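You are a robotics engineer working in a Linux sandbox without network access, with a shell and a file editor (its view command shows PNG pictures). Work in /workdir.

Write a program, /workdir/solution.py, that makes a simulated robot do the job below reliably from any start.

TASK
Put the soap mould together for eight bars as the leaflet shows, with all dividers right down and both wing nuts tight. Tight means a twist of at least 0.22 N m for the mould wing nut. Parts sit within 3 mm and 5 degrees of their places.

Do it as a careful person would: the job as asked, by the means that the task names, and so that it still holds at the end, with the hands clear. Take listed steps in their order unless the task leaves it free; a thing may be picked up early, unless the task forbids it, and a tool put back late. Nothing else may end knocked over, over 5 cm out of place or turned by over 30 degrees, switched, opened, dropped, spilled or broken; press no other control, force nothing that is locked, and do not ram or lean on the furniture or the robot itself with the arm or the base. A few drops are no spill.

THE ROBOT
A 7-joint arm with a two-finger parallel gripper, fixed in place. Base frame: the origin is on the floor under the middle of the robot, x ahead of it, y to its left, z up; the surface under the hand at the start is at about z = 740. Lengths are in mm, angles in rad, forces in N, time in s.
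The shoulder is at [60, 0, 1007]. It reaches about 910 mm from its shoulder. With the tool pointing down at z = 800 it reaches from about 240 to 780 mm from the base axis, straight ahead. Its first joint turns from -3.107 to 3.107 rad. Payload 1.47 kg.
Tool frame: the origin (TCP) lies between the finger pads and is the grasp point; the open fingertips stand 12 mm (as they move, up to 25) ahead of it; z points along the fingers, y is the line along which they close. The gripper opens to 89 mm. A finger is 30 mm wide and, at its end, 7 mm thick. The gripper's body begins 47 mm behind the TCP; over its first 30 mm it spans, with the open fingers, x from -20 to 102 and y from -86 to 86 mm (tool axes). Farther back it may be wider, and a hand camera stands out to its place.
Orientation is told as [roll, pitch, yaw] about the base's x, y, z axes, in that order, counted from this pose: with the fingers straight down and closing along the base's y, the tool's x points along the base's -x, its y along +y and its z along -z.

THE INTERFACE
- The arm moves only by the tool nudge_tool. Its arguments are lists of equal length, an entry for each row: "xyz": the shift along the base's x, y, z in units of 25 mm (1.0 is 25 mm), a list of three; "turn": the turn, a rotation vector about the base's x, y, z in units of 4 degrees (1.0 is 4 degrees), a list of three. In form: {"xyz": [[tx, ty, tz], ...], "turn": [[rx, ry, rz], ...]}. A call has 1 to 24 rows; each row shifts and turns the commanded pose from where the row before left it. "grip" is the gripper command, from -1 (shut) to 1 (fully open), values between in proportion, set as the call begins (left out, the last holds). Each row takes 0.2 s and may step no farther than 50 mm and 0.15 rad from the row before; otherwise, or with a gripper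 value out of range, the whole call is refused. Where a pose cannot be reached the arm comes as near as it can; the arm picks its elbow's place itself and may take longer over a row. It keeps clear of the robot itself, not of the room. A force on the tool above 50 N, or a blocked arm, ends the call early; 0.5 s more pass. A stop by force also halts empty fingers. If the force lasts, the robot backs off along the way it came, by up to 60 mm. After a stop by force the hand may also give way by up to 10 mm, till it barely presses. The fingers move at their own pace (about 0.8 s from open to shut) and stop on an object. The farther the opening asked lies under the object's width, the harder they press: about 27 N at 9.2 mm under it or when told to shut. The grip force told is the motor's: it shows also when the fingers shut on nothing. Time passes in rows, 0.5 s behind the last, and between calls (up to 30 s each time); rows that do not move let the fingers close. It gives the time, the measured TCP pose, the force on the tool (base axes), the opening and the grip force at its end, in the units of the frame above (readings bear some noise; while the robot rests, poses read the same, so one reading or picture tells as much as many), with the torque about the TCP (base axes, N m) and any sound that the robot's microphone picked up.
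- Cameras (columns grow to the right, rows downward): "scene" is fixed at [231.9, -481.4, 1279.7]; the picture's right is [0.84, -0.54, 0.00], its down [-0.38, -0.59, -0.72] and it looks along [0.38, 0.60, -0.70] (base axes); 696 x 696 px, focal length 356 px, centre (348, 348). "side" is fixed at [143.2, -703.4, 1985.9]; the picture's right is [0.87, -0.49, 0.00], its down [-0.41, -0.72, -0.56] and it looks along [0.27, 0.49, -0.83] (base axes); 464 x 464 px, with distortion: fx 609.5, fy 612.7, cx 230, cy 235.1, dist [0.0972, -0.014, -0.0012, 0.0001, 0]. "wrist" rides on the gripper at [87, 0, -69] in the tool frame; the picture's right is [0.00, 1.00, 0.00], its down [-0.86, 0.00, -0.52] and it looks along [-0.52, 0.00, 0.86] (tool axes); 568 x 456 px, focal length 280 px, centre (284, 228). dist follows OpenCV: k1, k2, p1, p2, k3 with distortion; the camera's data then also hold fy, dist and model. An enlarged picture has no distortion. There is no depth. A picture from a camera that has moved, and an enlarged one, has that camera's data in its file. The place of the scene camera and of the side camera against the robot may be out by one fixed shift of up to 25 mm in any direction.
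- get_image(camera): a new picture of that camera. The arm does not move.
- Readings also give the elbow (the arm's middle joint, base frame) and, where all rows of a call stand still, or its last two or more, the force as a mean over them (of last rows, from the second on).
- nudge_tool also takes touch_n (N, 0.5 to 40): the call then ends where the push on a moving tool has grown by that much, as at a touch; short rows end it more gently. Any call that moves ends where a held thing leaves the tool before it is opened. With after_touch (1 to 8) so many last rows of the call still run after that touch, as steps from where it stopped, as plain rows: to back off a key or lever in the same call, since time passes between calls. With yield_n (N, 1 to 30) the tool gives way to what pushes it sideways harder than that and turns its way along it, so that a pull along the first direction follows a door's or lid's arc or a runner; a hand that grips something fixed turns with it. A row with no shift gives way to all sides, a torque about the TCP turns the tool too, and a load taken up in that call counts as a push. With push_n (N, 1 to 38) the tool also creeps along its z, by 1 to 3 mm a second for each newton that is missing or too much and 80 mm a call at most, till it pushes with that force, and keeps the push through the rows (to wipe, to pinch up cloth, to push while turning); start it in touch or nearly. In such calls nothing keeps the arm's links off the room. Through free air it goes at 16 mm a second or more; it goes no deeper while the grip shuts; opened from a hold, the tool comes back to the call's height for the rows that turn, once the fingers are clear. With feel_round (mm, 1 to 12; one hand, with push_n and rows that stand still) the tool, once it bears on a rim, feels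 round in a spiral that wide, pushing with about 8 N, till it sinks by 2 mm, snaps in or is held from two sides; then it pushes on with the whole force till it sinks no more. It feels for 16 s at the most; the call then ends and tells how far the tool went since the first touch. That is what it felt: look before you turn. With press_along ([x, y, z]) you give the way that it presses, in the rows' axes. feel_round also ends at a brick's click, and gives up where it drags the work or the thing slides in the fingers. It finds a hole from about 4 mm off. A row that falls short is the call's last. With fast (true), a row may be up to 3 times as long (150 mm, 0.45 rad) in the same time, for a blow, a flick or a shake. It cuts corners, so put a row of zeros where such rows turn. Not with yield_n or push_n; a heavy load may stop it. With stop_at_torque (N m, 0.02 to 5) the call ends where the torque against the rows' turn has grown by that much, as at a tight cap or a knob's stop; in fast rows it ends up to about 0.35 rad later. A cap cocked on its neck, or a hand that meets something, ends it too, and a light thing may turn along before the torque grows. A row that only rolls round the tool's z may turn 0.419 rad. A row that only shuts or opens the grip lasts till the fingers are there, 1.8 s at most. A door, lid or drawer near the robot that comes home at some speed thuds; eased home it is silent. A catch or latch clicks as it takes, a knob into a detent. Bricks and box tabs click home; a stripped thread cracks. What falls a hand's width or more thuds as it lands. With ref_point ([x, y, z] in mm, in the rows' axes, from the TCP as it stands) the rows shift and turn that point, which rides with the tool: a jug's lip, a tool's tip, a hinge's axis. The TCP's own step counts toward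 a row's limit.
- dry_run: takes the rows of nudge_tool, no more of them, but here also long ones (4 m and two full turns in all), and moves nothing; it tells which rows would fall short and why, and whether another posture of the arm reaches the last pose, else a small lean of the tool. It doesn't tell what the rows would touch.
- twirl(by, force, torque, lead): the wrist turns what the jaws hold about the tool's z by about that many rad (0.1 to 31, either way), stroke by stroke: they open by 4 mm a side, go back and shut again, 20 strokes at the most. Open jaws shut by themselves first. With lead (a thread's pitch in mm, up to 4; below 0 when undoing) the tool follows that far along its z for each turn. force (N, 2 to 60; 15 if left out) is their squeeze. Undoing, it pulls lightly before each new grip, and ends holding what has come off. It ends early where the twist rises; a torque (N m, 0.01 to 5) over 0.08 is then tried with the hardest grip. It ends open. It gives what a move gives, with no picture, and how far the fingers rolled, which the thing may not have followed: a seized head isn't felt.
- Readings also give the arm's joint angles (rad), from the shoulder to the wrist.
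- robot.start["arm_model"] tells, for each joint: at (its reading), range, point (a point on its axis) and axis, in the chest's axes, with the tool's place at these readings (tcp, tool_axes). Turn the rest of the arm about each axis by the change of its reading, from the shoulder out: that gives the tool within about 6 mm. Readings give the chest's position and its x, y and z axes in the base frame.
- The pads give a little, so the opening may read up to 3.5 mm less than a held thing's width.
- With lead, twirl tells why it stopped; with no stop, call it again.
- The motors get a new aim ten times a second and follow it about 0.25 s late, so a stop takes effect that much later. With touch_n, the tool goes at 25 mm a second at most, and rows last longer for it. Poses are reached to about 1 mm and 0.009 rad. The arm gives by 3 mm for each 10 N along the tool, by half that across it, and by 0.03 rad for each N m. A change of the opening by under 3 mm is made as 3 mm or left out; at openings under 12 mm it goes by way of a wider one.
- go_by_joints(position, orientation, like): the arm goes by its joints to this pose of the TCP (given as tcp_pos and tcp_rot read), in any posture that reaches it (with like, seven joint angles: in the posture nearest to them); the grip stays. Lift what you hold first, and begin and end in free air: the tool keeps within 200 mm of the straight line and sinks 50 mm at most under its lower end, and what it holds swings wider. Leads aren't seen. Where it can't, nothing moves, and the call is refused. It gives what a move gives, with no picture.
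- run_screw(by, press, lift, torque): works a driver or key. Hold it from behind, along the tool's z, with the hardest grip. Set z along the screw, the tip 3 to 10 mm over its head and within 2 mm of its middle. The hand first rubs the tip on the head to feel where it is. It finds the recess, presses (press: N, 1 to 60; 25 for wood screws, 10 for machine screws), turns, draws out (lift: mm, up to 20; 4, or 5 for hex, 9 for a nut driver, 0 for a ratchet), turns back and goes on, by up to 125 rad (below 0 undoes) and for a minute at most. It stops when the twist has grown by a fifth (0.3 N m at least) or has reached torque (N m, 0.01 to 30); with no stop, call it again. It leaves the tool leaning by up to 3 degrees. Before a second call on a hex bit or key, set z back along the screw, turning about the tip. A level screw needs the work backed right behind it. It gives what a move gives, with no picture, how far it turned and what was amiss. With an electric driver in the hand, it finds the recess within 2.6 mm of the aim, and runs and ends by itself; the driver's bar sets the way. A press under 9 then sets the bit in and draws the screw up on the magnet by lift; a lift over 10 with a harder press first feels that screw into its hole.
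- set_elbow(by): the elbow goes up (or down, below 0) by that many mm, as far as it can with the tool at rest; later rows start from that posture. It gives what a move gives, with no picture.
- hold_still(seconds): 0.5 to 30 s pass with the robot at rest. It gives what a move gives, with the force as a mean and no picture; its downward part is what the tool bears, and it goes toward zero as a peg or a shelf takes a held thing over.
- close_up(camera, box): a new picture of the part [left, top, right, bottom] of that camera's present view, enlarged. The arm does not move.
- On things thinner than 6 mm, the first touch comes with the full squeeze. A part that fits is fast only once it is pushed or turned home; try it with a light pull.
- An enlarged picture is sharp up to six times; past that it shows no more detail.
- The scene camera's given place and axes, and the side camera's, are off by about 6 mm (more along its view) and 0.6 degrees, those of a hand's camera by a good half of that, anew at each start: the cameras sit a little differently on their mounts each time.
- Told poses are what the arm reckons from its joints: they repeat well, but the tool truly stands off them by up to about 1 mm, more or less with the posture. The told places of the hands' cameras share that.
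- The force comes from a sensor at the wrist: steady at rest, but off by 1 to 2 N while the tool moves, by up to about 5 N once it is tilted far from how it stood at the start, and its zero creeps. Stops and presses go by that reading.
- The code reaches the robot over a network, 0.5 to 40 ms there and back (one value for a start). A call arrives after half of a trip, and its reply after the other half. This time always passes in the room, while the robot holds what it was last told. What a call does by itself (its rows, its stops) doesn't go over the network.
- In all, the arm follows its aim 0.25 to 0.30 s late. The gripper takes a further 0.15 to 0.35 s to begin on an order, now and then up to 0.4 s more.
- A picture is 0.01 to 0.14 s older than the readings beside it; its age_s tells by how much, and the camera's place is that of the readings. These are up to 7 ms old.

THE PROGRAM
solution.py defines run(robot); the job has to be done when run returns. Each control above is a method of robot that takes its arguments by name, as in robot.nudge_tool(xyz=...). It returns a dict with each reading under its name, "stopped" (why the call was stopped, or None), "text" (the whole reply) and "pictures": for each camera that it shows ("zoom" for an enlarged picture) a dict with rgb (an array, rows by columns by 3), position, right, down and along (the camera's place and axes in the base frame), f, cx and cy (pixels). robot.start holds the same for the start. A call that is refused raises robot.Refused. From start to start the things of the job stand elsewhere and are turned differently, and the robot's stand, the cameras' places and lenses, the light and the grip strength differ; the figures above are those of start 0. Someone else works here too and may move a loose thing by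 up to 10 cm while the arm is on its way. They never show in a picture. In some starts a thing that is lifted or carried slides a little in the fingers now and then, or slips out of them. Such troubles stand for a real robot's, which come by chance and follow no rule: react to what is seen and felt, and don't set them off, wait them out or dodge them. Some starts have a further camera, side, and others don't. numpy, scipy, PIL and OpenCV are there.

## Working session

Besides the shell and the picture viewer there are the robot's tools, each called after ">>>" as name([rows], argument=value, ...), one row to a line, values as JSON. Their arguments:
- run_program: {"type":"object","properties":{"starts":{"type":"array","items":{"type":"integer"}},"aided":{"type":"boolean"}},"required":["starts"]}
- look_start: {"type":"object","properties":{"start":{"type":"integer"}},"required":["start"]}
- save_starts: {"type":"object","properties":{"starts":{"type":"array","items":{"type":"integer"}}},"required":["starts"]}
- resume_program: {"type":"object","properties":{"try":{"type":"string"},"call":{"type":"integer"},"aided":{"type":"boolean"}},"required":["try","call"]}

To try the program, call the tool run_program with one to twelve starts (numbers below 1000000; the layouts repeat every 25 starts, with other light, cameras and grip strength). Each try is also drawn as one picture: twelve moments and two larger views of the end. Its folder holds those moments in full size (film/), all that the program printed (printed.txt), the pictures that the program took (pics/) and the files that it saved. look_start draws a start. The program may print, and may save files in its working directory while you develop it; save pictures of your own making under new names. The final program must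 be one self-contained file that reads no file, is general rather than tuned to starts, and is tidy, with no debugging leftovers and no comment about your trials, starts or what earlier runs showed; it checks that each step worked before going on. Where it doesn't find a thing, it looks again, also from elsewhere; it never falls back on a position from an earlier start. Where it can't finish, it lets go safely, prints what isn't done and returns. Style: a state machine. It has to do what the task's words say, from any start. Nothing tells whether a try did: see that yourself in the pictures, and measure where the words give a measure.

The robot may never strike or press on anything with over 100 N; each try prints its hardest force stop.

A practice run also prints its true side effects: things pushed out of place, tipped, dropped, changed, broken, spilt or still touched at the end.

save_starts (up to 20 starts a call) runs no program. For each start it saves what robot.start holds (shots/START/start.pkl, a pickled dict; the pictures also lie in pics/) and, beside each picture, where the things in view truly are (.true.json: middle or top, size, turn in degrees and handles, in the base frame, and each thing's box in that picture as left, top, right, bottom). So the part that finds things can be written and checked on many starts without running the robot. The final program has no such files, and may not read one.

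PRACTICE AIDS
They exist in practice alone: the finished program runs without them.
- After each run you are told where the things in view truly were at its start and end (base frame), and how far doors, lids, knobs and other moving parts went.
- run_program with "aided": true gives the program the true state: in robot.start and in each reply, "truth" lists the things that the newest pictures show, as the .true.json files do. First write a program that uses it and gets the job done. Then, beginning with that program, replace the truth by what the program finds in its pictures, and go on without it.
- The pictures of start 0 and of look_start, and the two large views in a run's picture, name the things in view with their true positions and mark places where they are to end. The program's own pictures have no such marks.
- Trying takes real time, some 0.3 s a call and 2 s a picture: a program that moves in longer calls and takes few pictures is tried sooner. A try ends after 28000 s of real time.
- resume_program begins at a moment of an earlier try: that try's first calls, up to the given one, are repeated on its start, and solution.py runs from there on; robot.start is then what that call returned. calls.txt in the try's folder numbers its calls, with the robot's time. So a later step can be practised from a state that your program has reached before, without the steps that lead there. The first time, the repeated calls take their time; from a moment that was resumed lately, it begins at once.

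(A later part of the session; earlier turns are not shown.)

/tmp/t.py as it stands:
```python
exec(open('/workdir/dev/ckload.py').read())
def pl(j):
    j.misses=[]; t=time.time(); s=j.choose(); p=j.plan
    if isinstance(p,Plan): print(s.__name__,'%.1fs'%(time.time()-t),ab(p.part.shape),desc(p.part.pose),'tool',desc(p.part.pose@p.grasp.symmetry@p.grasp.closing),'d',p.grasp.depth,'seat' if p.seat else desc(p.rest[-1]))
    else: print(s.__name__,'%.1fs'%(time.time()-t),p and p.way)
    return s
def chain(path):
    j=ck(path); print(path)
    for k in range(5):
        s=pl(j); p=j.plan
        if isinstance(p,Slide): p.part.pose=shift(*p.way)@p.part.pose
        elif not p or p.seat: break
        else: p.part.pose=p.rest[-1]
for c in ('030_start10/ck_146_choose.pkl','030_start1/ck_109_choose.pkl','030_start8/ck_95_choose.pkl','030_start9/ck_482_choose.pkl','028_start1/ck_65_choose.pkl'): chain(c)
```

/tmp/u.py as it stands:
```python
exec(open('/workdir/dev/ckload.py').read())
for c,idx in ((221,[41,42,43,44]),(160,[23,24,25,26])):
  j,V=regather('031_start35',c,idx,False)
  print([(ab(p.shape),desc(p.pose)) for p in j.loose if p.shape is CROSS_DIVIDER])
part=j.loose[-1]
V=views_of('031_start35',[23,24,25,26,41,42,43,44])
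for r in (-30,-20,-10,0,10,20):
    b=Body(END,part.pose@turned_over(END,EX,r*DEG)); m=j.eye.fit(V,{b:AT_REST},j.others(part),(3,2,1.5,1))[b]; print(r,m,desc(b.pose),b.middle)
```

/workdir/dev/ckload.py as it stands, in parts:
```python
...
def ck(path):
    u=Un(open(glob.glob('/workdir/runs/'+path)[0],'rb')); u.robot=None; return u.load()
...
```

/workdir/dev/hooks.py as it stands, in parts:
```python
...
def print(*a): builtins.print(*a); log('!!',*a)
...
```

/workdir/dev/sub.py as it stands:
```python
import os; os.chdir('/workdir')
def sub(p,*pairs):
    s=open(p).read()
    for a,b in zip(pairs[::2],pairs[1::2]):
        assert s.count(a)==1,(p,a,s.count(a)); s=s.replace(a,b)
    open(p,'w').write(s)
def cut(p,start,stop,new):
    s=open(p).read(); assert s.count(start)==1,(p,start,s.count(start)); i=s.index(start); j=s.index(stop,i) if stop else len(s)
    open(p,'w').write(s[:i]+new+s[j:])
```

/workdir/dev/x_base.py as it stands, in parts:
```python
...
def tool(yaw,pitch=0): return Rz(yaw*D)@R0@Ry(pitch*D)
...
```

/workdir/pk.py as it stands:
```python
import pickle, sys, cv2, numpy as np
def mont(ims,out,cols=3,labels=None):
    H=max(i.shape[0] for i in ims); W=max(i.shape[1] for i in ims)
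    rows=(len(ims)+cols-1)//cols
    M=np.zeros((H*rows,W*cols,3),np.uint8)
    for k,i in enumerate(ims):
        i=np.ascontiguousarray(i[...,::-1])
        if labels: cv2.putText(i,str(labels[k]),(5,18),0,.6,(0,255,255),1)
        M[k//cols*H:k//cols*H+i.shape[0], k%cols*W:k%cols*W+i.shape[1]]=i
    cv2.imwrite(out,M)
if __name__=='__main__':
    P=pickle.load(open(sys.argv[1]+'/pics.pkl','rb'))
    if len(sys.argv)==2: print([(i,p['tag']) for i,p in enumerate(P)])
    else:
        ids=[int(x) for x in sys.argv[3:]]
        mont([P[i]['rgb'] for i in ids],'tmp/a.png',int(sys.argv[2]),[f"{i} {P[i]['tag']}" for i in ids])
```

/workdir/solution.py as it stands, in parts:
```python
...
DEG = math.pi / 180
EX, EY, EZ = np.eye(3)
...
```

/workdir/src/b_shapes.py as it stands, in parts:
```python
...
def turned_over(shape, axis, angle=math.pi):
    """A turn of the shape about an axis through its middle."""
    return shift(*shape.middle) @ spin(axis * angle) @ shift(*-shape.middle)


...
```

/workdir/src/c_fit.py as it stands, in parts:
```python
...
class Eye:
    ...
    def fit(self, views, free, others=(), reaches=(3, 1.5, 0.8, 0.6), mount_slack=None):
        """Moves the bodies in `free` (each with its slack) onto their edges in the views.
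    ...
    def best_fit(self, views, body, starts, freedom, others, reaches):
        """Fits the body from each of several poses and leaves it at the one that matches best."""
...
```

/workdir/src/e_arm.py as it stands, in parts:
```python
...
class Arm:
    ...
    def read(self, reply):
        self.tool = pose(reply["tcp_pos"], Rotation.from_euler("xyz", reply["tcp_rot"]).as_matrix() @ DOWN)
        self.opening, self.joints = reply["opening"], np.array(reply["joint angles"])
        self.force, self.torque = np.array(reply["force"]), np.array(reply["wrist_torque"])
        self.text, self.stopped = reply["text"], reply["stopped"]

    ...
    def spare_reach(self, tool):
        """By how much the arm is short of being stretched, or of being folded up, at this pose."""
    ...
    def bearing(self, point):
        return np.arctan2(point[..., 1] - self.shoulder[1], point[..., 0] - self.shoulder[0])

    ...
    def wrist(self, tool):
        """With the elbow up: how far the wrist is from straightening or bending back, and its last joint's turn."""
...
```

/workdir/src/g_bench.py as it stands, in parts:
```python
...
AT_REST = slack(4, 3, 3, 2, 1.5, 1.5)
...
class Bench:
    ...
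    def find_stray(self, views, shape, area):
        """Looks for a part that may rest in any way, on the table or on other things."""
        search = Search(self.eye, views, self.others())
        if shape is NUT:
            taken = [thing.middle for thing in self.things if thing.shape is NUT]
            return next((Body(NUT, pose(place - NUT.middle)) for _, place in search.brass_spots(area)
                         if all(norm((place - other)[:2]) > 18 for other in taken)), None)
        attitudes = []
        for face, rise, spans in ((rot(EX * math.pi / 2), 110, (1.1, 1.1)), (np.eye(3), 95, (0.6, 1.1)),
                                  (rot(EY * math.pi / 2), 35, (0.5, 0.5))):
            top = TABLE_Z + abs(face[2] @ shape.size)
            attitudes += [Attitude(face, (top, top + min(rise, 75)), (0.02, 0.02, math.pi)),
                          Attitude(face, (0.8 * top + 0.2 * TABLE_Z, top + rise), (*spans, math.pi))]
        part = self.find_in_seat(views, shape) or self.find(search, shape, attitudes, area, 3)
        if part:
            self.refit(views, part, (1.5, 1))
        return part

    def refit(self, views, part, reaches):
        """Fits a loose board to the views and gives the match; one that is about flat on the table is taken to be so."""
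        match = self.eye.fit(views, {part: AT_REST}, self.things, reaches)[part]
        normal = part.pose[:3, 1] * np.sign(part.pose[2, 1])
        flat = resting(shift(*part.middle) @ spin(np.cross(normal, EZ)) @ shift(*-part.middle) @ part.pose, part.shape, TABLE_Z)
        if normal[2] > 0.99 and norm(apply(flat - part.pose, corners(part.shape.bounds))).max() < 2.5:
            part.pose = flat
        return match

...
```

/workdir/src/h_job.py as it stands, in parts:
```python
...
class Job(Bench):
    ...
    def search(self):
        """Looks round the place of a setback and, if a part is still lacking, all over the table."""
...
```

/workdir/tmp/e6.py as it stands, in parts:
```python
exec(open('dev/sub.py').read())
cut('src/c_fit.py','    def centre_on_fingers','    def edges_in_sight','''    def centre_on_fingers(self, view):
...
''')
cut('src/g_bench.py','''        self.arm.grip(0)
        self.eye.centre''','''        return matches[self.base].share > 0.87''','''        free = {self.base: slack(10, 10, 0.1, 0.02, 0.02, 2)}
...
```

```bash
cd /workdir && python3 - <<'E'
exec(open('dev/sub.py').read())
sub('src/g_bench.py',"self.refit(views, part, (1.5, 1))","self.refit(views, part, (3, 2, 1.5, 1))",
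"        match = self.eye.fit(views, {part: AT_REST}, self.things, reaches)[part]\n",
"""        starts = [part.pose @ turned_over(part.shape, EX, roll * DEG) for roll in (0, -10, 10, -20, 20)]
        match = self.eye.best_fit(views, part, starts, AT_REST, self.things, reaches)
""")
E
python3 /tmp/u.py | grep "==>"; python3 /tmp/t.py 2>&1 | cut -c1-200; sed -i 's/^SEED=1/SEED=1/' dev/x16.py; ./mk dev/x16.py; rm -rf runs/021_* runs/022_* runs/018_* runs/019_* runs/020_* runs/032_*; df -h /workdir | tail -1
```

```text
==> 031_start35 221 10s [('SE', '[590.22 -88.21 767.16 | -70.64 4.23 75.74]', False)] lacking []
==> 031_start35 160 11s [('SE', '[590.67 -88.44 766.84 | -70.31 4.88 75.43]', False)] lacking []
030_start10/ck_146_choose.pkl
approach 1.7s LS [347.42 -373.25 746.93 | -90.07 -0.02 130.96] tool [375.26 -362.64 767.68 | -179.92 28.02 -49.01] d 12.800000000000013 [377.87 -286.29 874.00 | 42.00 90.00 0.00]
approach 2.0s LS [377.87 -286.29 874.00 | 42.00 90.00 0.00] tool [379.80 -288.03 891.64 | 180.00 45.00 -42.00] d 26 [368.15 354.81 796.00 | 0.00 0.00 139.00]
approach 0.0s LS [368.15 354.81 796.00 | 0.00 0.00 139.00] tool [368.15 354.81 792.94 | 180.00 0.00 139.00] d 28 seat
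030_start1/ck_109_choose.pkl
approach 2.1s LS [593.66 230.81 770.94 | 89.78 -1.06 88.26] tool [564.09 181.03 782.42 | 179.75 -29.06 88.38] d 21.000000000000014 [364.52 130.10 874.00 | 62.00 90.00 0.00]
approach 0.0s LS [364.52 130.10 874.00 | 62.00 90.00 0.00] tool [365.16 128.90 887.22 | 180.00 58.00 -62.00] d 28 seat
030_start8/ck_95_choose.pkl
approach 1.5s LS [318.91 243.36 768.26 | 90.11 -0.25 -137.34] tool [345.45 229.80 789.00 | 179.87 28.25 42.60] d 12.800000000000013 [334.38 442.24 874.00 | 169.00 90.00 0.00]
approach 0.1s LS [334.38 442.24 874.00 | 169.00 90.00 0.00] tool [333.04 441.98 887.22 | -180.00 58.00 -169.00] d 28 seat
030_start9/ck_482_choose.pkl
approach 2.2s LD [543.18 333.51 762.55 | 90.68 7.94 102.82] tool [532.47 268.37 780.24 | -179.32 7.94 102.82] d 16 [540.52 434.41 831.94 | 90.00 -53.82 0.08]
approach 2.0s LD [540.52 434.41 831.94 | 90.00 -53.82 0.08] tool [550.74 432.14 845.91 | -134.04 -34.80 59.52] d 26 [460.80 382.30 787.54 | -36.18 0.00 90.08]
approach 0.0s LD [460.80 382.30 787.54 | -36.18 0.00 90.08] tool [462.85 402.30 784.70 | 143.82 0.00 90.08] d 28 seat
028_start1/ck_65_choose.pkl
approach 0.1s LS [729.40 339.29 795.62 | -0.09 -0.07 -100.44] tool [723.63 307.94 795.90 | 179.90 15.93 -100.47] d 28 seat
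/dev/vda        252G  5.6G   76G   7% /
```

>>> run_program(starts=[26,33,34,35,53,54,55,57])

```text
start 26: the program ran to its end; ended at 1495 s after 924 calls; force stops 0; side effects: none; picture: runs/033_start26/film.png
truly, at the start (base frame, mm): soap mould base middle [590.0, -1.0, 786.0], turned 30.0 degrees; long mould side middle [729.0, 339.0, 768.0], turned -100.0 degrees; long mould side middle [381.0, 279.0, 772.0], turned -152.0 degrees; short mould end middle [535.0, -187.0, 771.0], turned -180.0 degrees; short mould end middle [535.0, -363.0, 771.0], turned 0.0 degrees; long divider middle [535.0, 332.0, 771.0], turned -90.0 degrees; cross divider middle [535.0, -231.0, 771.0], turned 0.0 degrees; cross divider middle [535.0, -275.0, 771.0], turned 0.0 degrees; cross divider middle [535.0, -319.0, 771.0], turned 0.0 degrees; teal clamp bar middle [636.0, 307.0, 750.0], turned -93.0 degrees; teal clamp bar middle [708.0, -234.0, 750.0], turned -165.0 degrees; mould wing nut middle [530.0, -491.0, 748.0], turned 10.0 degrees; mould wing nut middle [477.0, -424.0, 749.0], turned 20.0 degrees
truly, at the end (base frame, mm): soap mould base middle [591.0, -3.0, 786.0], turned 29.0 degrees; long mould side middle [625.0, -61.0, 783.0], turned 29.0 degrees; long mould side middle [559.0, 56.0, 783.0], turned -151.0 degrees; short mould end middle [686.0, 50.0, 786.0], turned 119.0 degrees; short mould end middle [497.0, -56.0, 786.0], turned -61.0 degrees; long divider middle [592.0, -3.0, 786.0], turned -151.0 degrees; cross divider middle [546.0, -29.0, 786.0], turned -61.0 degrees; cross divider middle [592.0, -3.0, 786.0], turned -61.0 degrees; cross divider middle [637.0, 22.0, 786.0], turned -61.0 degrees; teal clamp bar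 middle [485.0, -62.0, 813.0], turned 119.0 degrees; teal clamp bar middle [698.0, 57.0, 813.0], turned 119.0 degrees; mould wing nut middle [485.0, -62.0, 832.0], turned -135.0 degrees; mould wing nut middle [698.0, 57.0, 832.0], turned 72.0 degrees; soap mould leaflet middle [946.0, 61.0, 873.0], turned -89.0 degrees
Setback: the part has left the fingers
Setback: a cross divider has no room round it for the fingers
Setback: the part has left the fingers
Setback: a clamp bar is not where it was
Setback: the part has left the fingers
Setback: the part has left the fingers
Setback: the part has left the fingers
The mould is together.

start 33: the program ran to its end; ended at 2122 s after 1288 calls; force stops 0; side effects: none; picture: runs/033_start33/film.png
truly, at the start (base frame, mm): soap mould base middle [484.0, 200.0, 786.0], turned -167.0 degrees; long mould side middle [402.0, 368.0, 768.0], turned -175.0 degrees; long mould side middle [585.0, 532.0, 774.0], turned 90.0 degrees; short mould end middle [535.0, 13.0, 771.0], turned -180.0 degrees; short mould end middle [535.0, -163.0, 771.0], turned 0.0 degrees; long divider middle [535.0, 532.0, 771.0], turned -90.0 degrees; cross divider middle [535.0, -31.0, 771.0], turned 0.0 degrees; cross divider middle [535.0, -75.0, 771.0], turned 0.0 degrees; cross divider middle [535.0, -119.0, 771.0], turned 0.0 degrees; teal clamp bar middle [740.0, 408.0, 750.0], turned 56.0 degrees; teal clamp bar middle [664.0, -96.0, 750.0], turned 73.0 degrees; mould wing nut middle [319.0, -240.0, 748.0], turned -46.0 degrees; mould wing nut middle [731.0, -261.0, 748.0], turned -88.0 degrees
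truly, at the end (base frame, mm): soap mould base middle [484.0, 201.0, 786.0], turned -167.0 degrees; long mould side middle [469.0, 266.0, 783.0], turned -167.0 degrees; long mould side middle [499.0, 135.0, 783.0], turned 13.0 degrees; short mould end middle [378.0, 176.0, 786.0], turned 103.0 degrees; short mould end middle [589.0, 225.0, 786.0], turned 103.0 degrees; long divider middle [484.0, 201.0, 786.0], turned 13.0 degrees; cross divider middle [433.0, 189.0, 786.0], turned 102.0 degrees; cross divider middle [535.0, 212.0, 786.0], turned 103.0 degrees; cross divider middle [484.0, 200.0, 786.0], turned -77.0 degrees; teal clamp bar middle [602.0, 228.0, 813.0], turned 103.0 degrees; teal clamp bar middle [366.0, 173.0, 813.0], turned -76.0 degrees; mould wing nut middle [365.0, 173.0, 832.0], turned -100.0 degrees; mould wing nut middle [603.0, 228.0, 832.0], turned 65.0 degrees
Setback: the part has left the fingers
Setback: the part has left the fingers
Setback: the part has left the fingers
Setback: the part has left the fingers
Setback: a cross divider has no room round it for the fingers
Setback: the part has left the fingers
Setback: the part has left the fingers
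Setback: a wing nut is not where it was
Setback: the arm falls short of a pose
Setback: the arm falls short of a pose
Setback: the fingers have not closed on the wing nut
Setback: the wing nut does not find its stud
The mould is together.

start 34: the program ran to its end; ended at 1253 s after 773 calls; force stops 0; side effects: none; picture: runs/033_start34/film.png
truly, at the start (base frame, mm): soap mould base middle [446.0, 84.0, 786.0], turned 4.0 degrees; long mould side middle [435.0, 406.0, 768.0], turned -90.0 degrees; long mould side middle [585.0, 382.0, 774.0], turned 90.0 degrees; short mould end middle [535.0, -137.0, 771.0], turned -180.0 degrees; short mould end middle [535.0, -313.0, 771.0], turned 0.0 degrees; long divider middle [535.0, 382.0, 771.0], turned -90.0 degrees; cross divider middle [535.0, -181.0, 771.0], turned 0.0 degrees; cross divider middle [535.0, -225.0, 771.0], turned 0.0 degrees; cross divider middle [535.0, -269.0, 771.0], turned 0.0 degrees; teal clamp bar middle [673.0, 317.0, 750.0], turned -86.0 degrees; teal clamp bar middle [826.0, -237.0, 750.0], turned -151.0 degrees; mould wing nut middle [311.0, -374.0, 748.0], turned -107.0 degrees; mould wing nut middle [345.0, -253.0, 748.0], turned -106.0 degrees; soap mould leaflet middle [881.0, 83.0, 873.0], turned -74.0 degrees
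truly, at the end (base frame, mm): soap mould base middle [446.0, 82.0, 786.0], turned 4.0 degrees; long mould side middle [441.0, 149.0, 783.0], turned -176.0 degrees; long mould side middle [451.0, 15.0, 783.0], turned 4.0 degrees; short mould end middle [338.0, 75.0, 786.0], turned -86.0 degrees; short mould end middle [554.0, 90.0, 786.0], turned 94.0 degrees; long divider middle [446.0, 82.0, 786.0], turned -176.0 degrees; cross divider middle [497.0, 86.0, 786.0], turned -86.0 degrees; cross divider middle [394.0, 79.0, 786.0], turned 94.0 degrees; cross divider middle [446.0, 83.0, 786.0], turned 94.0 degrees; teal clamp bar middle [567.0, 91.0, 813.0], turned -85.0 degrees; teal clamp bar middle [324.0, 73.0, 813.0], turned -86.0 degrees; mould wing nut middle [567.0, 91.0, 832.0], turned -129.0 degrees; mould wing nut middle [324.0, 73.0, 832.0], turned -104.0 degrees
Setback: the part has left the fingers
Setback: a wing nut is not where it was
The mould is together.

start 35: the program ran to its end; ended at 1856 s after 1112 calls; force stops 0; side effects: none; picture: runs/033_start35/film.png
truly, at the start (base frame, mm): soap mould base middle [457.0, 117.0, 786.0], turned -168.0 degrees; long mould side middle [392.0, 412.0, 768.0], turned -55.0 degrees; long mould side middle [585.0, 432.0, 774.0], turned 90.0 degrees; short mould end middle [535.0, -87.0, 771.0], turned -180.0 degrees; short mould end middle [535.0, -263.0, 771.0], turned 0.0 degrees; long divider middle [535.0, 432.0, 771.0], turned -90.0 degrees; cross divider middle [535.0, -131.0, 771.0], turned 0.0 degrees; cross divider middle [535.0, -175.0, 771.0], turned 0.0 degrees; cross divider middle [535.0, -219.0, 771.0], turned 0.0 degrees; teal clamp bar middle [756.0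, 399.0, 750.0], turned -139.0 degrees; teal clamp bar middle [711.0, -161.0, 750.0], turned 2.0 degrees; mould wing nut middle [503.0, -363.0, 748.0], turned 96.0 degrees; mould wing nut middle [684.0, -255.0, 748.0], turned 130.0 degrees
truly, at the end (base frame, mm): soap mould base middle [457.0, 117.0, 786.0], turned -168.0 degrees; long mould side middle [444.0, 183.0, 783.0], turned -168.0 degrees; long mould side middle [471.0, 52.0, 783.0], turned 12.0 degrees; short mould end middle [351.0, 96.0, 786.0], turned -78.0 degrees; short mould end middle [563.0, 139.0, 786.0], turned 101.0 degrees; long divider middle [457.0, 117.0, 786.0], turned 12.0 degrees; cross divider middle [508.0, 128.0, 786.0], turned -78.0 degrees; cross divider middle [406.0, 106.0, 786.0], turned 102.0 degrees; cross divider middle [457.0, 118.0, 786.0], turned 102.0 degrees; teal clamp bar middle [338.0, 93.0, 813.0], turned 102.0 degrees; teal clamp bar middle [576.0, 142.0, 813.0], turned 103.0 degrees; mould wing nut middle [503.0, -363.0, 748.0], turned 96.0 degrees; mould wing nut middle [684.0, -255.0, 748.0], turned 130.0 degrees
Setback: the part has left the fingers
Setback: the part has left the fingers
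Setback: a long divider is not where it was
Setback: the part has left the fingers
Setback: the part has left the fingers
Setback: the part has left the fingers
Setback: not to be found: clamp bar
Setback: the clamp bar does not find its stud
Setback: the clamp bar has to be gripped anew
Setback: the clamp bar does not find its stud
Setback: the clamp bar has to be gripped anew
Setback: not to be found: clamp bar
Setback: not to be found: clamp bar
Setback: not to be found: clamp bar
Setback: not to be found: clamp bar
Not done: a clamp bar, a wing nut, a wing nut

start 53: the program ran to its end; ended at 1292 s after 813 calls; force stops 0; side effects: none; picture: runs/033_start53/film.png
truly, at the start (base frame, mm): soap mould base middle [518.0, 84.0, 786.0], turned 178.0 degrees; long mould side middle [437.0, 350.0, 768.0], turned -97.0 degrees; long mould side middle [635.0, 432.0, 774.0], turned 90.0 degrees; short mould end middle [585.0, -87.0, 771.0], turned -180.0 degrees; short mould end middle [585.0, -263.0, 771.0], turned 0.0 degrees; long divider middle [585.0, 432.0, 771.0], turned -90.0 degrees; cross divider middle [585.0, -131.0, 771.0], turned 0.0 degrees; cross divider middle [585.0, -175.0, 771.0], turned 0.0 degrees; cross divider middle [585.0, -219.0, 771.0], turned 0.0 degrees; teal clamp bar middle [783.0, 211.0, 750.0], turned -17.0 degrees; teal clamp bar middle [758.0, -153.0, 750.0], turned 70.0 degrees; mould wing nut middle [597.0, -394.0, 748.0], turned -18.0 degrees; mould wing nut middle [597.0, -295.0, 747.0], turned -167.0 degrees
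truly, at the end (base frame, mm): soap mould base middle [518.0, 83.0, 786.0], turned 179.0 degrees; long mould side middle [520.0, 150.0, 783.0], turned 179.0 degrees; long mould side middle [517.0, 15.0, 783.0], turned -1.0 degrees; short mould end middle [410.0, 86.0, 786.0], turned -91.0 degrees; short mould end middle [627.0, 81.0, 786.0], turned 88.0 degrees; long divider middle [519.0, 83.0, 786.0], turned -1.0 degrees; cross divider middle [571.0, 82.0, 786.0], turned 89.0 degrees; cross divider middle [467.0, 84.0, 786.0], turned 88.0 degrees; cross divider middle [519.0, 83.0, 786.0], turned -91.0 degrees; teal clamp bar middle [640.0, 80.0, 813.0], turned 89.0 degrees; teal clamp bar middle [396.0, 86.0, 813.0], turned 88.0 degrees; mould wing nut middle [396.0, 86.0, 832.0], turned 75.0 degrees; mould wing nut middle [640.0, 80.0, 832.0], turned -134.0 degrees
Setback: the part has left the fingers
Setback: the part has left the fingers
The mould is together.

start 54: the program ran to its end; ended at 1835 s after 1134 calls; force stops 0; side effects: none; picture: runs/033_start54/film.png
truly, at the start (base frame, mm): soap mould base middle [566.0, 24.0, 786.0], turned -175.0 degrees; long mould side middle [299.0, 240.0, 768.0], turned 73.0 degrees; long mould side middle [585.0, 282.0, 774.0], turned 90.0 degrees; short mould end middle [535.0, -237.0, 771.0], turned -180.0 degrees; short mould end middle [535.0, -413.0, 771.0], turned 0.0 degrees; long divider middle [535.0, 282.0, 771.0], turned -90.0 degrees; cross divider middle [535.0, -281.0, 771.0], turned 0.0 degrees; cross divider middle [535.0, -325.0, 771.0], turned 0.0 degrees; cross divider middle [535.0, -369.0, 771.0], turned 0.0 degrees; teal clamp bar middle [723.0, 340.0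, 750.0], turned -34.0 degrees; teal clamp bar middle [735.0, -334.0, 750.0], turned 106.0 degrees; mould wing nut middle [439.0, -454.0, 748.0], turned -69.0 degrees; mould wing nut middle [514.0, -486.0, 748.0], turned -3.0 degrees
truly, at the end (base frame, mm): soap mould base middle [566.0, 24.0, 786.0], turned -175.0 degrees; long mould side middle [573.0, -43.0, 783.0], turned 5.0 degrees; long mould side middle [560.0, 91.0, 783.0], turned -175.0 degrees; short mould end middle [674.0, 33.0, 786.0], turned 95.0 degrees; short mould end middle [459.0, 14.0, 786.0], turned -85.0 degrees; long divider middle [567.0, 24.0, 786.0], turned -175.0 degrees; cross divider middle [566.0, 24.0, 786.0], turned -85.0 degrees; cross divider middle [514.0, 19.0, 786.0], turned 95.0 degrees; cross divider middle [619.0, 29.0, 786.0], turned -85.0 degrees; teal clamp bar middle [687.0, 35.0, 813.0], turned 94.0 degrees; teal clamp bar middle [445.0, 13.0, 813.0], turned -85.0 degrees; mould wing nut middle [445.0, 13.0, 832.0], turned -100.0 degrees; mould wing nut middle [688.0, 35.0, 832.0], turned -90.0 degrees; soap mould leaflet middle [882.0, -14.0, 873.0], turned -91.0 degrees
Setback: the long side has to be gripped anew
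Setback: the part has left the fingers
Setback: the part has left the fingers
Setback: the part has left the fingers
Setback: the fingers met something beside the clamp bar
Setback: the part has left the fingers
Setback: a clamp bar has no room round it for the fingers
Setback: a clamp bar is not where it was
Setback: the part has left the fingers
Setback: the part has left the fingers
Setback: the part has left the fingers
Setback: the part has left the fingers
The mould is together.

start 55: the program ran to its end; ended at 901 s after 606 calls; force stops 0; side effects: none; picture: runs/033_start55/film.png
truly, at the start (base frame, mm): soap mould base middle [602.0, 12.0, 786.0], turned -5.0 degrees; long mould side middle [435.0, 448.0, 768.0], turned -120.0 degrees; long mould side middle [379.0, 68.0, 768.0], turned -105.0 degrees; short mould end middle [535.0, -187.0, 771.0], turned -180.0 degrees; short mould end middle [535.0, -363.0, 771.0], turned 0.0 degrees; long divider middle [535.0, 332.0, 771.0], turned -90.0 degrees; cross divider middle [535.0, -231.0, 771.0], turned 0.0 degrees; cross divider middle [535.0, -275.0, 771.0], turned 0.0 degrees; cross divider middle [535.0, -319.0, 771.0], turned 0.0 degrees; teal clamp bar middle [767.0, 225.0, 750.0], turned 74.0 degrees; teal clamp bar middle [845.0, -190.0, 750.0], turned 20.0 degrees; mould wing nut middle [344.0, -333.0, 748.0], turned 177.0 degrees; mould wing nut middle [397.0, -301.0, 748.0], turned 9.0 degrees
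truly, at the end (base frame, mm): soap mould base middle [602.0, 11.0, 786.0], turned -5.0 degrees; long mould side middle [609.0, 78.0, 783.0], turned 175.0 degrees; long mould side middle [596.0, -55.0, 783.0], turned -5.0 degrees; short mould end middle [333.0, -37.0, 746.0], turned -126.0 degrees; short mould end middle [710.0, 1.0, 786.0], turned 85.0 degrees; long divider middle [535.0, 332.0, 771.0], turned -90.0 degrees; cross divider middle [535.0, -231.0, 771.0], turned 0.0 degrees; cross divider middle [535.0, -275.0, 771.0], turned 0.0 degrees; cross divider middle [535.0, -319.0, 771.0], turned 0.0 degrees; teal clamp bar middle [767.0, 225.0, 750.0], turned 74.0 degrees; teal clamp bar middle [845.0, -190.0, 750.0], turned 20.0 degrees; mould wing nut middle [344.0, -333.0, 748.0], turned 177.0 degrees; mould wing nut middle [397.0, -301.0, 748.0], turned 9.0 degrees
Setback: the long side has to be gripped anew
Setback: the part has left the fingers
Setback: the part has left the fingers
Setback: the arm falls short of a pose
Setback: the arm falls short of a pose
Setback: the arm falls short of a pose
Setback: the arm falls short of a pose
Setback: the arm falls short of a pose
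Setback: the arm falls short of a pose
Setback: the arm falls short of a pose
Setback: the arm falls short of a pose
Setback: the arm falls short of a pose
Setback: the arm falls short of a pose
Setback: the arm falls short of a pose
Setback: the arm falls short of a pose
Setback: the arm falls short of a pose
Setback: the arm falls short of a pose
Setback: the arm falls short of a pose
Setback: the arm falls short of a pose
Not done: a short end, the long divider, a cross divider, a cross divider, a cross divider, a clamp bar, a clamp bar, a wing nut, a wing nut

start 57: the program ran to its end; ended at 1748 s after 1034 calls; force stops 0; side effects: none; picture: runs/033_start57/film.png
truly, at the start (base frame, mm): soap mould base middle [395.0, 27.0, 786.0], turned -24.0 degrees; long mould side middle [409.0, 212.0, 768.0], turned -1.0 degrees; long mould side middle [409.0, 416.0, 768.0], turned -119.0 degrees; short mould end middle [535.0, -137.0, 771.0], turned -180.0 degrees; short mould end middle [535.0, -313.0, 771.0], turned 0.0 degrees; long divider middle [535.0, 382.0, 771.0], turned -90.0 degrees; cross divider middle [535.0, -181.0, 771.0], turned 0.0 degrees; cross divider middle [535.0, -225.0, 771.0], turned 0.0 degrees; cross divider middle [535.0, -269.0, 771.0], turned 0.0 degrees; teal clamp bar middle [759.0, 388.0, 750.0], turned 16.0 degrees; teal clamp bar middle [722.0, -317.0, 750.0], turned -124.0 degrees; mould wing nut middle [487.0, -409.0, 748.0], turned -21.0 degrees; mould wing nut middle [589.0, -387.0, 748.0], turned 143.0 degrees
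truly, at the end (base frame, mm): soap mould base middle [395.0, 26.0, 786.0], turned -24.0 degrees; long mould side middle [422.0, 88.0, 783.0], turned 156.0 degrees; long mould side middle [368.0, -35.0, 783.0], turned -24.0 degrees; short mould end middle [494.0, -16.0, 786.0], turned 66.0 degrees; short mould end middle [296.0, 71.0, 786.0], turned 66.0 degrees; long divider middle [395.0, 27.0, 786.0], turned 156.0 degrees; cross divider middle [592.0, -181.0, 770.0], turned 0.0 degrees; cross divider middle [536.0, -225.0, 771.0], turned 0.0 degrees; cross divider middle [296.0, -268.0, 742.0], turned 0.0 degrees; teal clamp bar middle [759.0, 388.0, 750.0], turned 16.0 degrees; teal clamp bar middle [725.0, -320.0, 750.0], turned -125.0 degrees; mould wing nut middle [487.0, -420.0, 747.0], turned -11.0 degrees; mould wing nut middle [604.0, -419.0, 747.0], turned -104.0 degrees
Setback: the long side does not find its second groove
Setback: the long side has to be gripped anew
Setback: the part has left the fingers
Setback: the part has left the fingers
Setback: the part has left the fingers
Setback: the part has left the fingers
Setback: a long side is not where it was
Setback: the arm falls short of a pose
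Setback: the arm falls short of a pose
Setback: a long side is not where it was
Setback: the short end does not find its second groove
Setback: the short end has to be gripped anew
Setback: a cross divider is not where it was
Setback: a cross divider is not where it was
Setback: the part has left the fingers
Setback: the arm falls short of a pose
Setback: the arm falls short of a pose
Setback: the arm falls short of a pose
Setback: the arm falls short of a pose
Setback: the arm falls short of a pose
Setback: the arm falls short of a pose
Setback: the arm falls short of a pose
Setback: the arm falls short of a pose
Setback: the arm falls short of a pose
Setback: the arm falls short of a pose
Setback: the arm falls short of a pose
Setback: the arm falls short of a pose
Setback: the arm falls short of a pose
Setback: the arm falls short of a pose
Setback: the arm falls short of a pose
Setback: the arm falls short of a pose
Setback: the arm falls short of a pose
Setback: the arm falls short of a pose
Not done: a cross divider, a cross divider, a cross divider, a clamp bar, a clamp bar, a wing nut, a wing nut
```

```bash
cd /workdir && for s in 55 57 33; do echo "=== $s"; W=230 ./lg runs/033_start$s | grep -m2 -B9 -A1 "falls short" | head -34; done
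```

```text
=== 55
 rect SE 0.48 [366.25 -74.71 804.33 | 43.64 51.63 -69.66]
 best v[32, 33, 34, 35] SE 20/490 e14 [365.59 -75.27 804.41 | -44.02 -51.82 110.27] d[0.12 -0.39 0.77 0.16 -0.69 179.85]
 best v[32, 33, 34, 35] SE 65/450 e44 [377.94 -49.51 790.61 | -72.24 -61.30 129.11] d[-0.29 -0.78 -2.59 0.98 0.34 178.98]
 best v[32, 33, 34, 35] SE 26/132 e26 [307.16 -113.19 802.18 | -48.26 69.50 -169.04] d[-4.97 -0.13 -48.96 178.55 0.16 0.11]
 best v[32, 33, 34, 35] SE 386/386 e85 [352.77 -51.27 745.22 | -90.04 0.06 -125.81] d[0.01 0.06 -0.02 -0.14 0.02 0.06]
== choose #243
== approach #243 SE c8.8 [373.35 -166.96 804.50 | 152.00 -90.00 0.00]
 #244 n1 grip=0.44 p 353.6 34.7 982.0 F 0.0 -0.1 0.1 M 0.01 0.00 0.02 o64.0 e -0.2 -0.5 0.2
 #245 n17 p 328.0 -70.6 837.9 F -0.3 -0.1 0.0 M 0.01 -0.04 0.01 o64.0 out of reach, approached as far as the arm can: row 17 (row 17: the arm would meet the robot's body; short by 18.0 mm and 0.0 rad)
!! Setback: the arm falls short of a pose
== recover #245
--
 best v[36, 37, 38, 39] LD 122/126 e18 [535.30 331.28 795.72 | 0.01 0.01 -90.11] d[0.32 0.32 0 0 0.11 -0.07]
 best v[36, 37, 38, 39] CD 253/261 e14 [533.86 -231.45 795.96 | 0.01 0.08 179.99] d[0.44 0.56 0.04 0.01 0.14 0.05]
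 best v[36, 37, 38, 39] CD 214/218 e9 [533.28 -275.49 795.79 | 0.03 0.07 -0.14] d[-1.24 -0.63 0.08 0.01 -0.08 -0.1]
 best v[36, 37, 38, 39] CD 163/165 e9 [533.35 -319.58 795.72 | 0.00 -0.01 -0.19] d[-1.16 -0.68 0.09 0 -0.1 -0.16]
 best v[36, 37, 38, 39] SE 352/352 e90 [352.74 -51.33 745.95 | -90.00 0.09 -125.81] d[0.07 0.05 0.01 0 0 0.09]
== choose #266
== approach #266 SE c8.8 [373.35 -166.96 804.50 | 152.00 -90.00 0.00]
 #267 n1 grip=0.44 p 352.2 46.7 981.8 F -0.1 -0.2 0.0 M 0.02 0.00 0.02 o64.0 e 0.1 -0.4 0.0
 #268 n17 p 326.8 -70.1 837.5 F 0.1 -0.4 0.1 M 0.06 0.02 0.05 o64.0 out of reach, approached as far as the arm can: row 17 (row 17: the arm would meet the robot's body; short by 17.0 mm and 0.0 rad)
!! Setback: the arm falls short of a pose
== recover #268
=== 57
 best v[63] LS 311/317 e187 [363.27 -53.45 770.79 | 63.41 0.11 156.15] d[-1.43 -0.72 -0.08 0.73 0 -0.09]
== take #419
 #420 n2 p 367.0 -111.1 810.0 F 0.1 0.4 0.6 M -0.09 -0.03 0.04 o70.4 e -0.3 0.1 -0.5
 #421 n10 touch=5 p 357.7 -91.4 781.8 F -0.2 0.7 0.9 M -0.15 -0.07 0.02 o70.4 e 0.0 -0.1 -0.2
 #422 n1 grip=-1.0 p 357.5 -91.4 781.6 F -0.1 0.7 0.5 M -0.15 -0.10 0.05 o56.1 e -0.2 -0.1 -0.4
 #423 n5 touch=15 p 358.0 -91.2 806.9 F -0.1 0.5 -1.2 M -0.08 -0.03 0.01 o56.1 e 0.3 0.1 -0.1
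== put_down #423
 #424 n24 p 657.4 -55.4 961.1 F 0.3 -0.3 -1.5 M 0.04 0.05 0.02 o56.1 
 #425 n7 p 659.4 -23.3 961.1 F 0.2 0.0 -1.2 M 0.01 0.08 -0.01 o56.1 out of reach, approached as far as the arm can: row 3 (row 3: joint 7 at its end (1 is at the shoulder); short by 5.0 mm and 0.035 rad)
!! Setback: the arm falls short of a pose
== recover #425
 #426 h secon=0.5 p 659.5 -24.0 961.1 F 0.3 -0.4 -1.4 M 0.04 0.07 0.02 o56.1 
 #427 n15 touch=8 p 659.1 -23.0 991.9 F 0.3 -0.3 -1.3 M 0.05 0.09 0.01 o56.1 out of reach, approached as far as the arm can: row 9 (row 9: joint 7 at its end (1 is at the shoulder); short by 4.0 mm and 0.0 rad)
!! Setback: the arm falls short of a pose
== break_out #427
=== 33
 #842 n12 touch=3 p 365.6 171.8 857.0 F 0.6 1.3 -0.2 M -0.14 -0.08 0.00 o15.6 TOUCH10: e 0.6 -0.0 0.0
== start_nut #842
 #843 n20 push_=4 p 365.2 172.4 854.6 F -0.4 0.5 0.9 M -0.14 -0.06 -0.03 o15.6 stopped in row 8: the arm was blocked (arm near the robot's body); the commanded pose is now the measured one e 0.0 0.0 0.0
 #844 h secon=0.5 p 365.2 172.4 854.6 F -0.5 0.7 0.4 M -0.12 -0.08 -0.03 o15.6 
 #845 n5 touch=4 p 365.2 172.4 854.6 F -0.4 0.8 -0.1 M -0.14 -0.07 -0.03 o15.6 TOUCH3: e 0.0 0.0 -0.0
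== screw #845
 #846 n1 grip=-0.01 p 365.2 172.4 854.6 F -0.5 1.0 0.1 M -0.15 -0.06 0.00 o43.7 e 0.0 0.0 -0.0
 #847 n1 p 364.5 169.5 850.8 F -0.2 0.9 0.5 M -0.15 -0.03 0.00 o43.7 e -0.3 -0.6 0.6
 #848 n9 p 365.5 171.6 848.9 F -0.2 1.0 0.5 M -0.17 -0.03 -0.02 o43.7 out of reach, approached as far as the arm can: row 7 (row 7: joint 1, 7 at its end (1 is at the shoulder); short by 2.0 mm and 0.349 rad)
!! Setback: the arm falls short of a pose
== recover #848
 #849 h secon=0.5 p 365.5 171.9 849.2 F -0.3 1.0 0.4 M -0.15 -0.04 -0.02 o43.7 
 #850 n1 p 365.4 171.7 850.3 F -0.5 1.0 0.4 M -0.16 -0.07 -0.02 o43.7 e -0.1 0.1 1.1
 #851 n1 grip=-0.01 p 365.4 171.8 850.2 F -0.3 0.9 0.6 M -0.14 -0.03 -0.03 o43.7 e -0.1 0.2 1.0
 #852 n7 p 367.1 174.1 878.1 F -0.2 1.0 0.3 M -0.14 -0.03 -0.02 o43.7 out of reach, approached as far as the arm can: row 5 (row 5: joint 1, 7 at its end (1 is at the shoulder); short by 10.0 mm and 0.017 rad)
!! Setback: the arm falls short of a pose
== break_out #852
```

```bash
cd /workdir && cat > /tmp/j.py <<'E'
exec(open('/workdir/dev/ckload.py').read())
import re
r,a0,a1=sys.argv[1],int(sys.argv[2]),int(sys.argv[3])
for f in sorted(glob.glob('runs/%s/ck_*'%r),key=lambda f:int(re.search(r'ck_(\d+)',f)[1])):
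    n=int(re.search(r'ck_(\d+)',f)[1])
    if a0<=n<=a1:
        j=ck(f[5:]); a=j.arm
        print(f.split('/')[-1][3:-4],a.tool[:3,3].round(),'f',a.tool[:3,2],'J',a.joints,'sp %.0f'%a.spare_reach(a.tool),'w',np.array(a.wrist(a.tool)),'brg %.2f'%a.bearing(a.tool[:3,3]))
E
python3 /tmp/j.py 033_start33 700 900; echo; python3 /tmp/j.py 033_start57 380 470;  python3 /tmp/j.py 033_start57 700 800; echo; python3 /tmp/j.py 033_start55 240 270;  W=200 ./lg runs/033_start57 | grep  "out of reach" | cut -c1-40,100-200 | head -8
```

```text
706_study_nut [377. 124. 883.] f [-0.14  0.61 -0.78] J [ 1.28 -0.67 -1.28  2.63  0.05  0.83 -1.74] sp 149 w [1.12 2.41] brg 0.37
706_choose [377. 124. 883.] f [-0.14  0.61 -0.78] J [ 1.28 -0.67 -1.28  2.63  0.05  0.83 -1.74] sp 149 w [1.12 2.41] brg 0.37
718_search [ 718. -261.  805.] f [ 0.05  0.   -1.  ] J [ 2.66 -1.02 -2.95  0.97 -0.16  1.11  2.78] sp 27 w [ 0.91 -2.71] brg -0.38
738_choose [ 662. -143.  984.] f [ 0.5  -0.12 -0.85] J [ 2.24 -0.21 -2.45  2.01 -0.29  0.43  0.21] sp 198 w [ 0.41 -0.  ] brg -0.23
738_study_nut [ 662. -143.  984.] f [ 0.5  -0.12 -0.85] J [ 2.24 -0.21 -2.45  2.01 -0.29  0.43  0.21] sp 198 w [ 0.41 -0.  ] brg -0.23
769_study_nut [ 441. -277.  820.] f [ 0.31  0.84 -0.45] J [ 1.69 -0.81 -2.59  1.71  0.48  1.43 -2.38] sp 137 w [1.28 2.67] brg -0.63
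769_choose [ 441. -277.  820.] f [ 0.31  0.84 -0.45] J [ 1.69 -0.81 -2.59  1.71  0.48  1.43 -2.38] sp 137 w [1.28 2.67] brg -0.63
792_carry_nut [ 443. -270.  796.] f [-0. -0. -1.] J [ 1.99 -0.32 -2.6   2.24 -0.27  0.65 -0.08] sp 254 w [0.59 0.27] brg -0.61
845_screw [365. 172. 855.] f [-0.01 -0.01 -1.  ] J [ 2.44  0.57 -1.92  2.57  0.68  0.93 -1.35] sp 154 w [0.68 0.82] brg 0.51
848_recover [366. 172. 849.] f [ 0.   -0.01 -1.  ] J [ 3.07  0.24 -2.54  2.63  0.19  0.73 -3.06] sp 113 w [0.66 2.9 ] brg 0.51
854_recover [ 425.  207. 1080.] f [ 0. -0. -1.] J [ 0.53 -0.2  -0.01  1.93 -0.    1.41  0.01] sp 179 w [ 0.99 -0.01] brg 0.52
861_screw [365. 170. 886.] f [-0.  0. -1.] J [ 0.34 -0.3   0.17  2.59  0.07  0.85  1.34] sp 161 w [ 0.75 -1.39] brg 0.51

413_choose [ 336.  348. 1066.] f [ 0.32  0.4  -0.86] J [ 0.78 -0.5   0.1   2.44  0.1   0.67 -0.08] sp 158 w [0.62 0.01] brg 0.90
425_recover [659. -23. 961.] f [ 0.59 -0.36 -0.72] J [-1.78 -1.49  1.41  2.07  1.57  0.92  3.06] sp 243 w [0.46 1.27] brg -0.04
429_recover [ 480.  -17. 1080.] f [ 0. -0. -1.] J [-0.06 -0.2   0.01  1.93  0.    1.41 -0.  ] sp 179 w [ 0.99 -0.  ] brg -0.04
449_choose [ 615.   63. 1093.] f [ 0.51  0.06 -0.86] J [-0.07 -0.12  0.17  2.02  0.04  0.7  -0.04] sp 201 w [0.65 0.02] brg 0.11
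458_carry [650. -22. 911.] f [ 0.62  0.58 -0.53] J [-0.38  0.29  0.14  2.09  1.49  0.77  0.92] sp 250 w [ 0.54 -0.68] brg -0.04
705_carry [654. -95. 813.] f [ 0.14 -0.08 -0.99] J [ 2.48 -0.62 -2.56  1.8  -0.59  0.73 -0.8 ] sp 158 w [0.64 1.1 ] brg -0.16
740_choose [509.  19. 892.] f [-0.   -0.01 -1.  ] J [ 2.09 -0.07 -2.03  2.23 -0.09  0.88 -1.04] sp 252 w [0.78 1.1 ] brg 0.04
768_choose [ 358. -186.  955.] f [ 0.45 -0.27 -0.85] J [-0.25 -0.82 -0.39  2.92 -0.55  0.5   0.36] sp 57 w [0.43 0.02] brg -0.56
776_carry [ 378. -283.  867.] f [-0.57  0.5  -0.65] J [-0.31  0.81 -0.6   1.39  0.26  1.94 -0.24] sp 78 w [ 0.95 -0.01] brg -0.73

243_choose [354.  35. 982.] f [ 0.51  0.06 -0.86] J [-1.09 -1.75  0.72  2.88  1.23  1.63 -0.92] sp 8 w [0.69 0.  ] brg 0.12
245_recover [328. -71. 838.] f [ 0.28  0.38 -0.88] J [-1.75 -1.04  1.14  2.85  1.33  1.55 -2.47] sp 49 w [0.9 2.2] brg -0.26
249_search [312. -92. 886.] f [ 0.28  0.38 -0.88] J [-1.8  -1.05  0.94  2.78  1.13  1.66 -2.47] sp 70 w [1.08 2.09] brg -0.35
266_choose [352.  47. 982.] f [ 0.51  0.08 -0.86] J [-1.1  -1.79  0.72  2.88  1.25  1.68 -0.93] sp 9 w [ 0.68 -0.01] brg 0.16
268_recover [327. -70. 838.] f [ 0.28  0.38 -0.88] J [-1.72 -1.02  1.12  2.85  1.32  1.53 -2.46] sp 47 w [0.9  2.21] brg -0.26
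 #425 n7 p 659.4 -23.3 961.1 F 0.2 0.0 - as the arm can: row 3 (row 3: joint 7 at its end (1 is at the shoulder); short by 5.0 mm and 0.035 r
 #427 n15 touch=8 p 659.1 -23.0 991.9 F ed as far as the arm can: row 9 (row 9: joint 7 at its end (1 is at the shoulder); short by 4.0 mm an
 #428 n2 p 659.3 -23.3 1004.1 F 0.0 0.0  as the arm can: row 1 (row 1: joint 7 at its end (1 is at the shoulder); short by 23.0 mm and 0.0 ra
 #958 n3 p 471.5 300.5 857.1 F -1.0 0.8 ar as the arm can: row 3 (row 3: the arm is stretched; short by 15.0 mm and 0.0 rad)
 #962 n3 p 471.3 301.8 849.6 F -1.2 0.5 ar as the arm can: row 3 (row 3: the arm is stretched; short by 8.0 mm and 0.0 rad)
 #966 n3 p 472.3 301.3 855.8 F -0.8 0.6 ar as the arm can: row 3 (row 3: the arm is stretched; short by 13.0 mm and 0.0 rad)
 #970 n3 p 471.7 302.0 854.1 F -1.1 0.7 ar as the arm can: row 3 (row 3: the arm is stretched; short by 12.0 mm and 0.0 rad)
 #974 n3 p 472.4 302.4 853.1 F -1.6 0.7 ar as the arm can: row 3 (row 3: the arm is stretched; short by 11.0 mm and 0.0 rad)
```

```bash
cd /workdir && W=200 ./lg runs/033_start57 | sed -n '/#935 /,/#967 /p' | grep -v "^ best\|^ rect"; python3 /tmp/j.py 033_start57 940 970
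```

```text
 #935 n4 p 444.9 -99.9 985.3 F -0.4 0.0 -0.5 M -0.01 -0.09 0.02 o88.7 e 0.5 0.1 -0.2
 #936 s by=100 p 444.2 -100.1 986.0 F -0.3 -0.2 -0.4 M 0.02 -0.08 0.03 o88.7 
 #937 n1 p 444.6 -100.1 984.8 F -0.3 0.0 -0.4 M -0.01 -0.07 0.01 o88.7 e 0.2 -0.1 -0.7
 #939 n9 p 470.8 46.8 985.1 F -0.4 0.0 -0.3 M 0.01 -0.09 0.00 o88.7 e 0.2 0.6 -0.4
 #940 s by=100 p 470.5 46.3 985.0 F -0.3 0.2 -0.5 M -0.02 -0.08 -0.01 o88.7 
 #941 n1 p 470.9 46.3 986.1 F -0.6 -0.3 -0.5 M 0.04 -0.13 0.02 o88.7 e 0.3 0.1 0.6
 #943 n4 p 347.4 70.9 986.2 F -0.2 0.1 -0.3 M 0.01 -0.06 0.00 o88.7 e -0.0 0.3 0.7
 #944 s by=100 p 347.7 70.5 985.8 F -0.5 -0.1 -0.2 M 0.02 -0.08 0.00 o88.7 
 #945 n1 p 347.4 70.4 985.5 F -0.5 0.0 -0.3 M 0.00 -0.09 -0.01 o88.7 e -0.0 -0.2 -0.0
 fit v[127, 128, 129, 130] B 570/660 e199 d[0.36 -0.2 -0.18 -0.05 0.05 0.04]
 fit v[127, 128, 129, 130] B 577/657 e195 d[-0.07 0.12 -0.05 -0.01 0 0.05]; LS 660/702 e117 d[-0.46 -0.16 0.03 0.13 0 -0.06]; LS 696/719 e130 d[0.16 0.18 0.01 -0.06 0 -0.07]; SE 319/391 e36 d[0.11 0.1
== choose #946
== approach #946 CD c3.6 [452.23 330.15 799.25 | 90.00 -53.82 -179.99]
 #947 n1 grip=0.44 p 347.4 70.5 985.6 F -0.6 0.3 -0.4 M -0.03 -0.11 -0.03 o63.9 e -0.0 -0.1 0.1
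 #948 n14 p 551.5 -68.5 856.1 F -0.6 0.7 -0.6 M -0.07 -0.10 0.00 o63.9 e -0.5 -0.7 0.1
 #949 s by=100 p 552.0 -67.6 855.8 F -0.3 0.2 -0.3 M -0.02 -0.06 0.00 o63.9 
 #950 n2 p 551.6 -68.6 821.8 F -0.4 0.4 -0.4 M -0.06 -0.07 0.00 o63.9 e -0.4 -0.8 -0.2
 #951 n1 p 552.1 -67.2 822.0 F -0.5 0.4 -0.7 M -0.06 -0.08 0.00 o63.9 e 0.1 0.6 0.0
== take #952
 #953 n2 p 552.4 -67.5 803.4 F -0.5 0.6 -0.5 M -0.08 -0.09 0.00 o63.9 e 0.3 -0.2 0.2
 #954 n9 touch=5 p 553.6 -66.0 767.5 F -0.6 0.3 -0.4 M -0.04 -0.10 0.01 o63.9 e 0.5 0.4 0.3
 #955 n1 grip=-1.0 p 553.4 -66.1 767.5 F -0.4 0.6 -0.6 M -0.08 -0.07 0.00 o49.6 e 0.3 0.3 0.3
 #956 n5 touch=15 p 553.4 -65.5 792.7 F -0.4 0.3 -1.1 M -0.04 -0.08 -0.01 o49.6 e 0.3 0.9 0.5
== put_down #956
 #957 n13 p 464.3 295.9 882.3 F -1.0 0.7 -0.3 M -0.03 -0.07 0.09 o49.6 e 0.4 0.2 0.3
 #958 n3 p 471.5 300.5 857.1 F -1.0 0.8 -0.1 M -0.04 -0.10 0.11 o49.6 out of reach, approached as far as the arm can: row 3 (row 3: the arm is stretched; short by 15.0 mm and 0.0 rad)
!! Setback: the arm falls short of a pose
== recover #958
 #959 h secon=0.5 p 471.4 300.4 857.0 F -1.2 0.5 -0.1 M -0.02 -0.12 0.07 o49.6 
 #960 n16 touch=8 p 460.6 292.9 917.3 F -0.9 0.7 -0.4 M -0.03 -0.07 0.10 o49.6 e -1.2 -0.5 0.2
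== put_down #960
 #961 n2 p 463.1 295.2 881.6 F -1.0 0.7 -0.5 M -0.03 -0.06 0.10 o49.6 e -0.8 -0.5 -0.4
 #962 n3 p 471.3 301.8 849.6 F -1.2 0.5 -0.2 M -0.02 -0.11 0.07 o49.6 out of reach, approached as far as the arm can: row 3 (row 3: the arm is stretched; short by 8.0 mm and 0.0 rad)
!! Setback: the arm falls short of a pose
== recover #962
 #963 h secon=0.5 p 471.9 301.4 849.7 F -0.7 0.9 -0.1 M -0.05 -0.08 0.12 o49.6 
 #964 n16 touch=8 p 461.6 293.4 909.4 F -0.6 0.7 -0.6 M -0.03 -0.02 0.10 o49.6 e -0.0 -1.3 -0.2
== put_down #964
 #965 n2 p 464.1 294.6 882.1 F -1.0 0.5 -0.6 M -0.03 -0.05 0.08 o49.6 e 0.2 -1.1 0.0
 #966 n3 p 472.3 301.3 855.8 F -0.8 0.6 -0.1 M -0.04 -0.09 0.10 o49.6 out of reach, approached as far as the arm can: row 3 (row 3: the arm is stretched; short by 13.0 mm and 0.0 rad)
!! Setback: the arm falls short of a pose
== recover #966
 #967 h secon=0.5 p 472.0 301.4 855.8 F -1.0 0.7 -0.3 M -0.04 -0.09 0.10 o49.6 
946_choose [347.  70. 986.] f [ 0.5   0.13 -0.86] J [ 2.06  1.81 -2.44  2.86  1.26  1.75 -0.97] sp 9 w [0.7  0.02] brg 0.24
958_recover [472. 300. 857.] f [-0.87 -0.   -0.5 ] J [ 0.53  1.39 -0.71  0.38  1.1   2.45  0.45] sp 1 w [ 0.95 -0.51] brg 0.63
962_recover [471. 302. 850.] f [-0.86 -0.   -0.5 ] J [ 0.51  1.41 -0.61  0.35  1.01  2.42  0.48] sp 2 w [ 0.96 -0.51] brg 0.63
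966_recover [472. 301. 856.] f [-0.87  0.01 -0.5 ] J [0.36 1.33 0.21 0.46 0.33 2.29 0.62] sp 1 w [ 0.94 -0.53] brg 0.63
970_recover [472. 302. 854.] f [-0.86 -0.01 -0.5 ] J [0.36 1.35 0.28 0.42 0.27 2.3  0.64] sp 0 w [ 0.92 -0.53] brg 0.63
```

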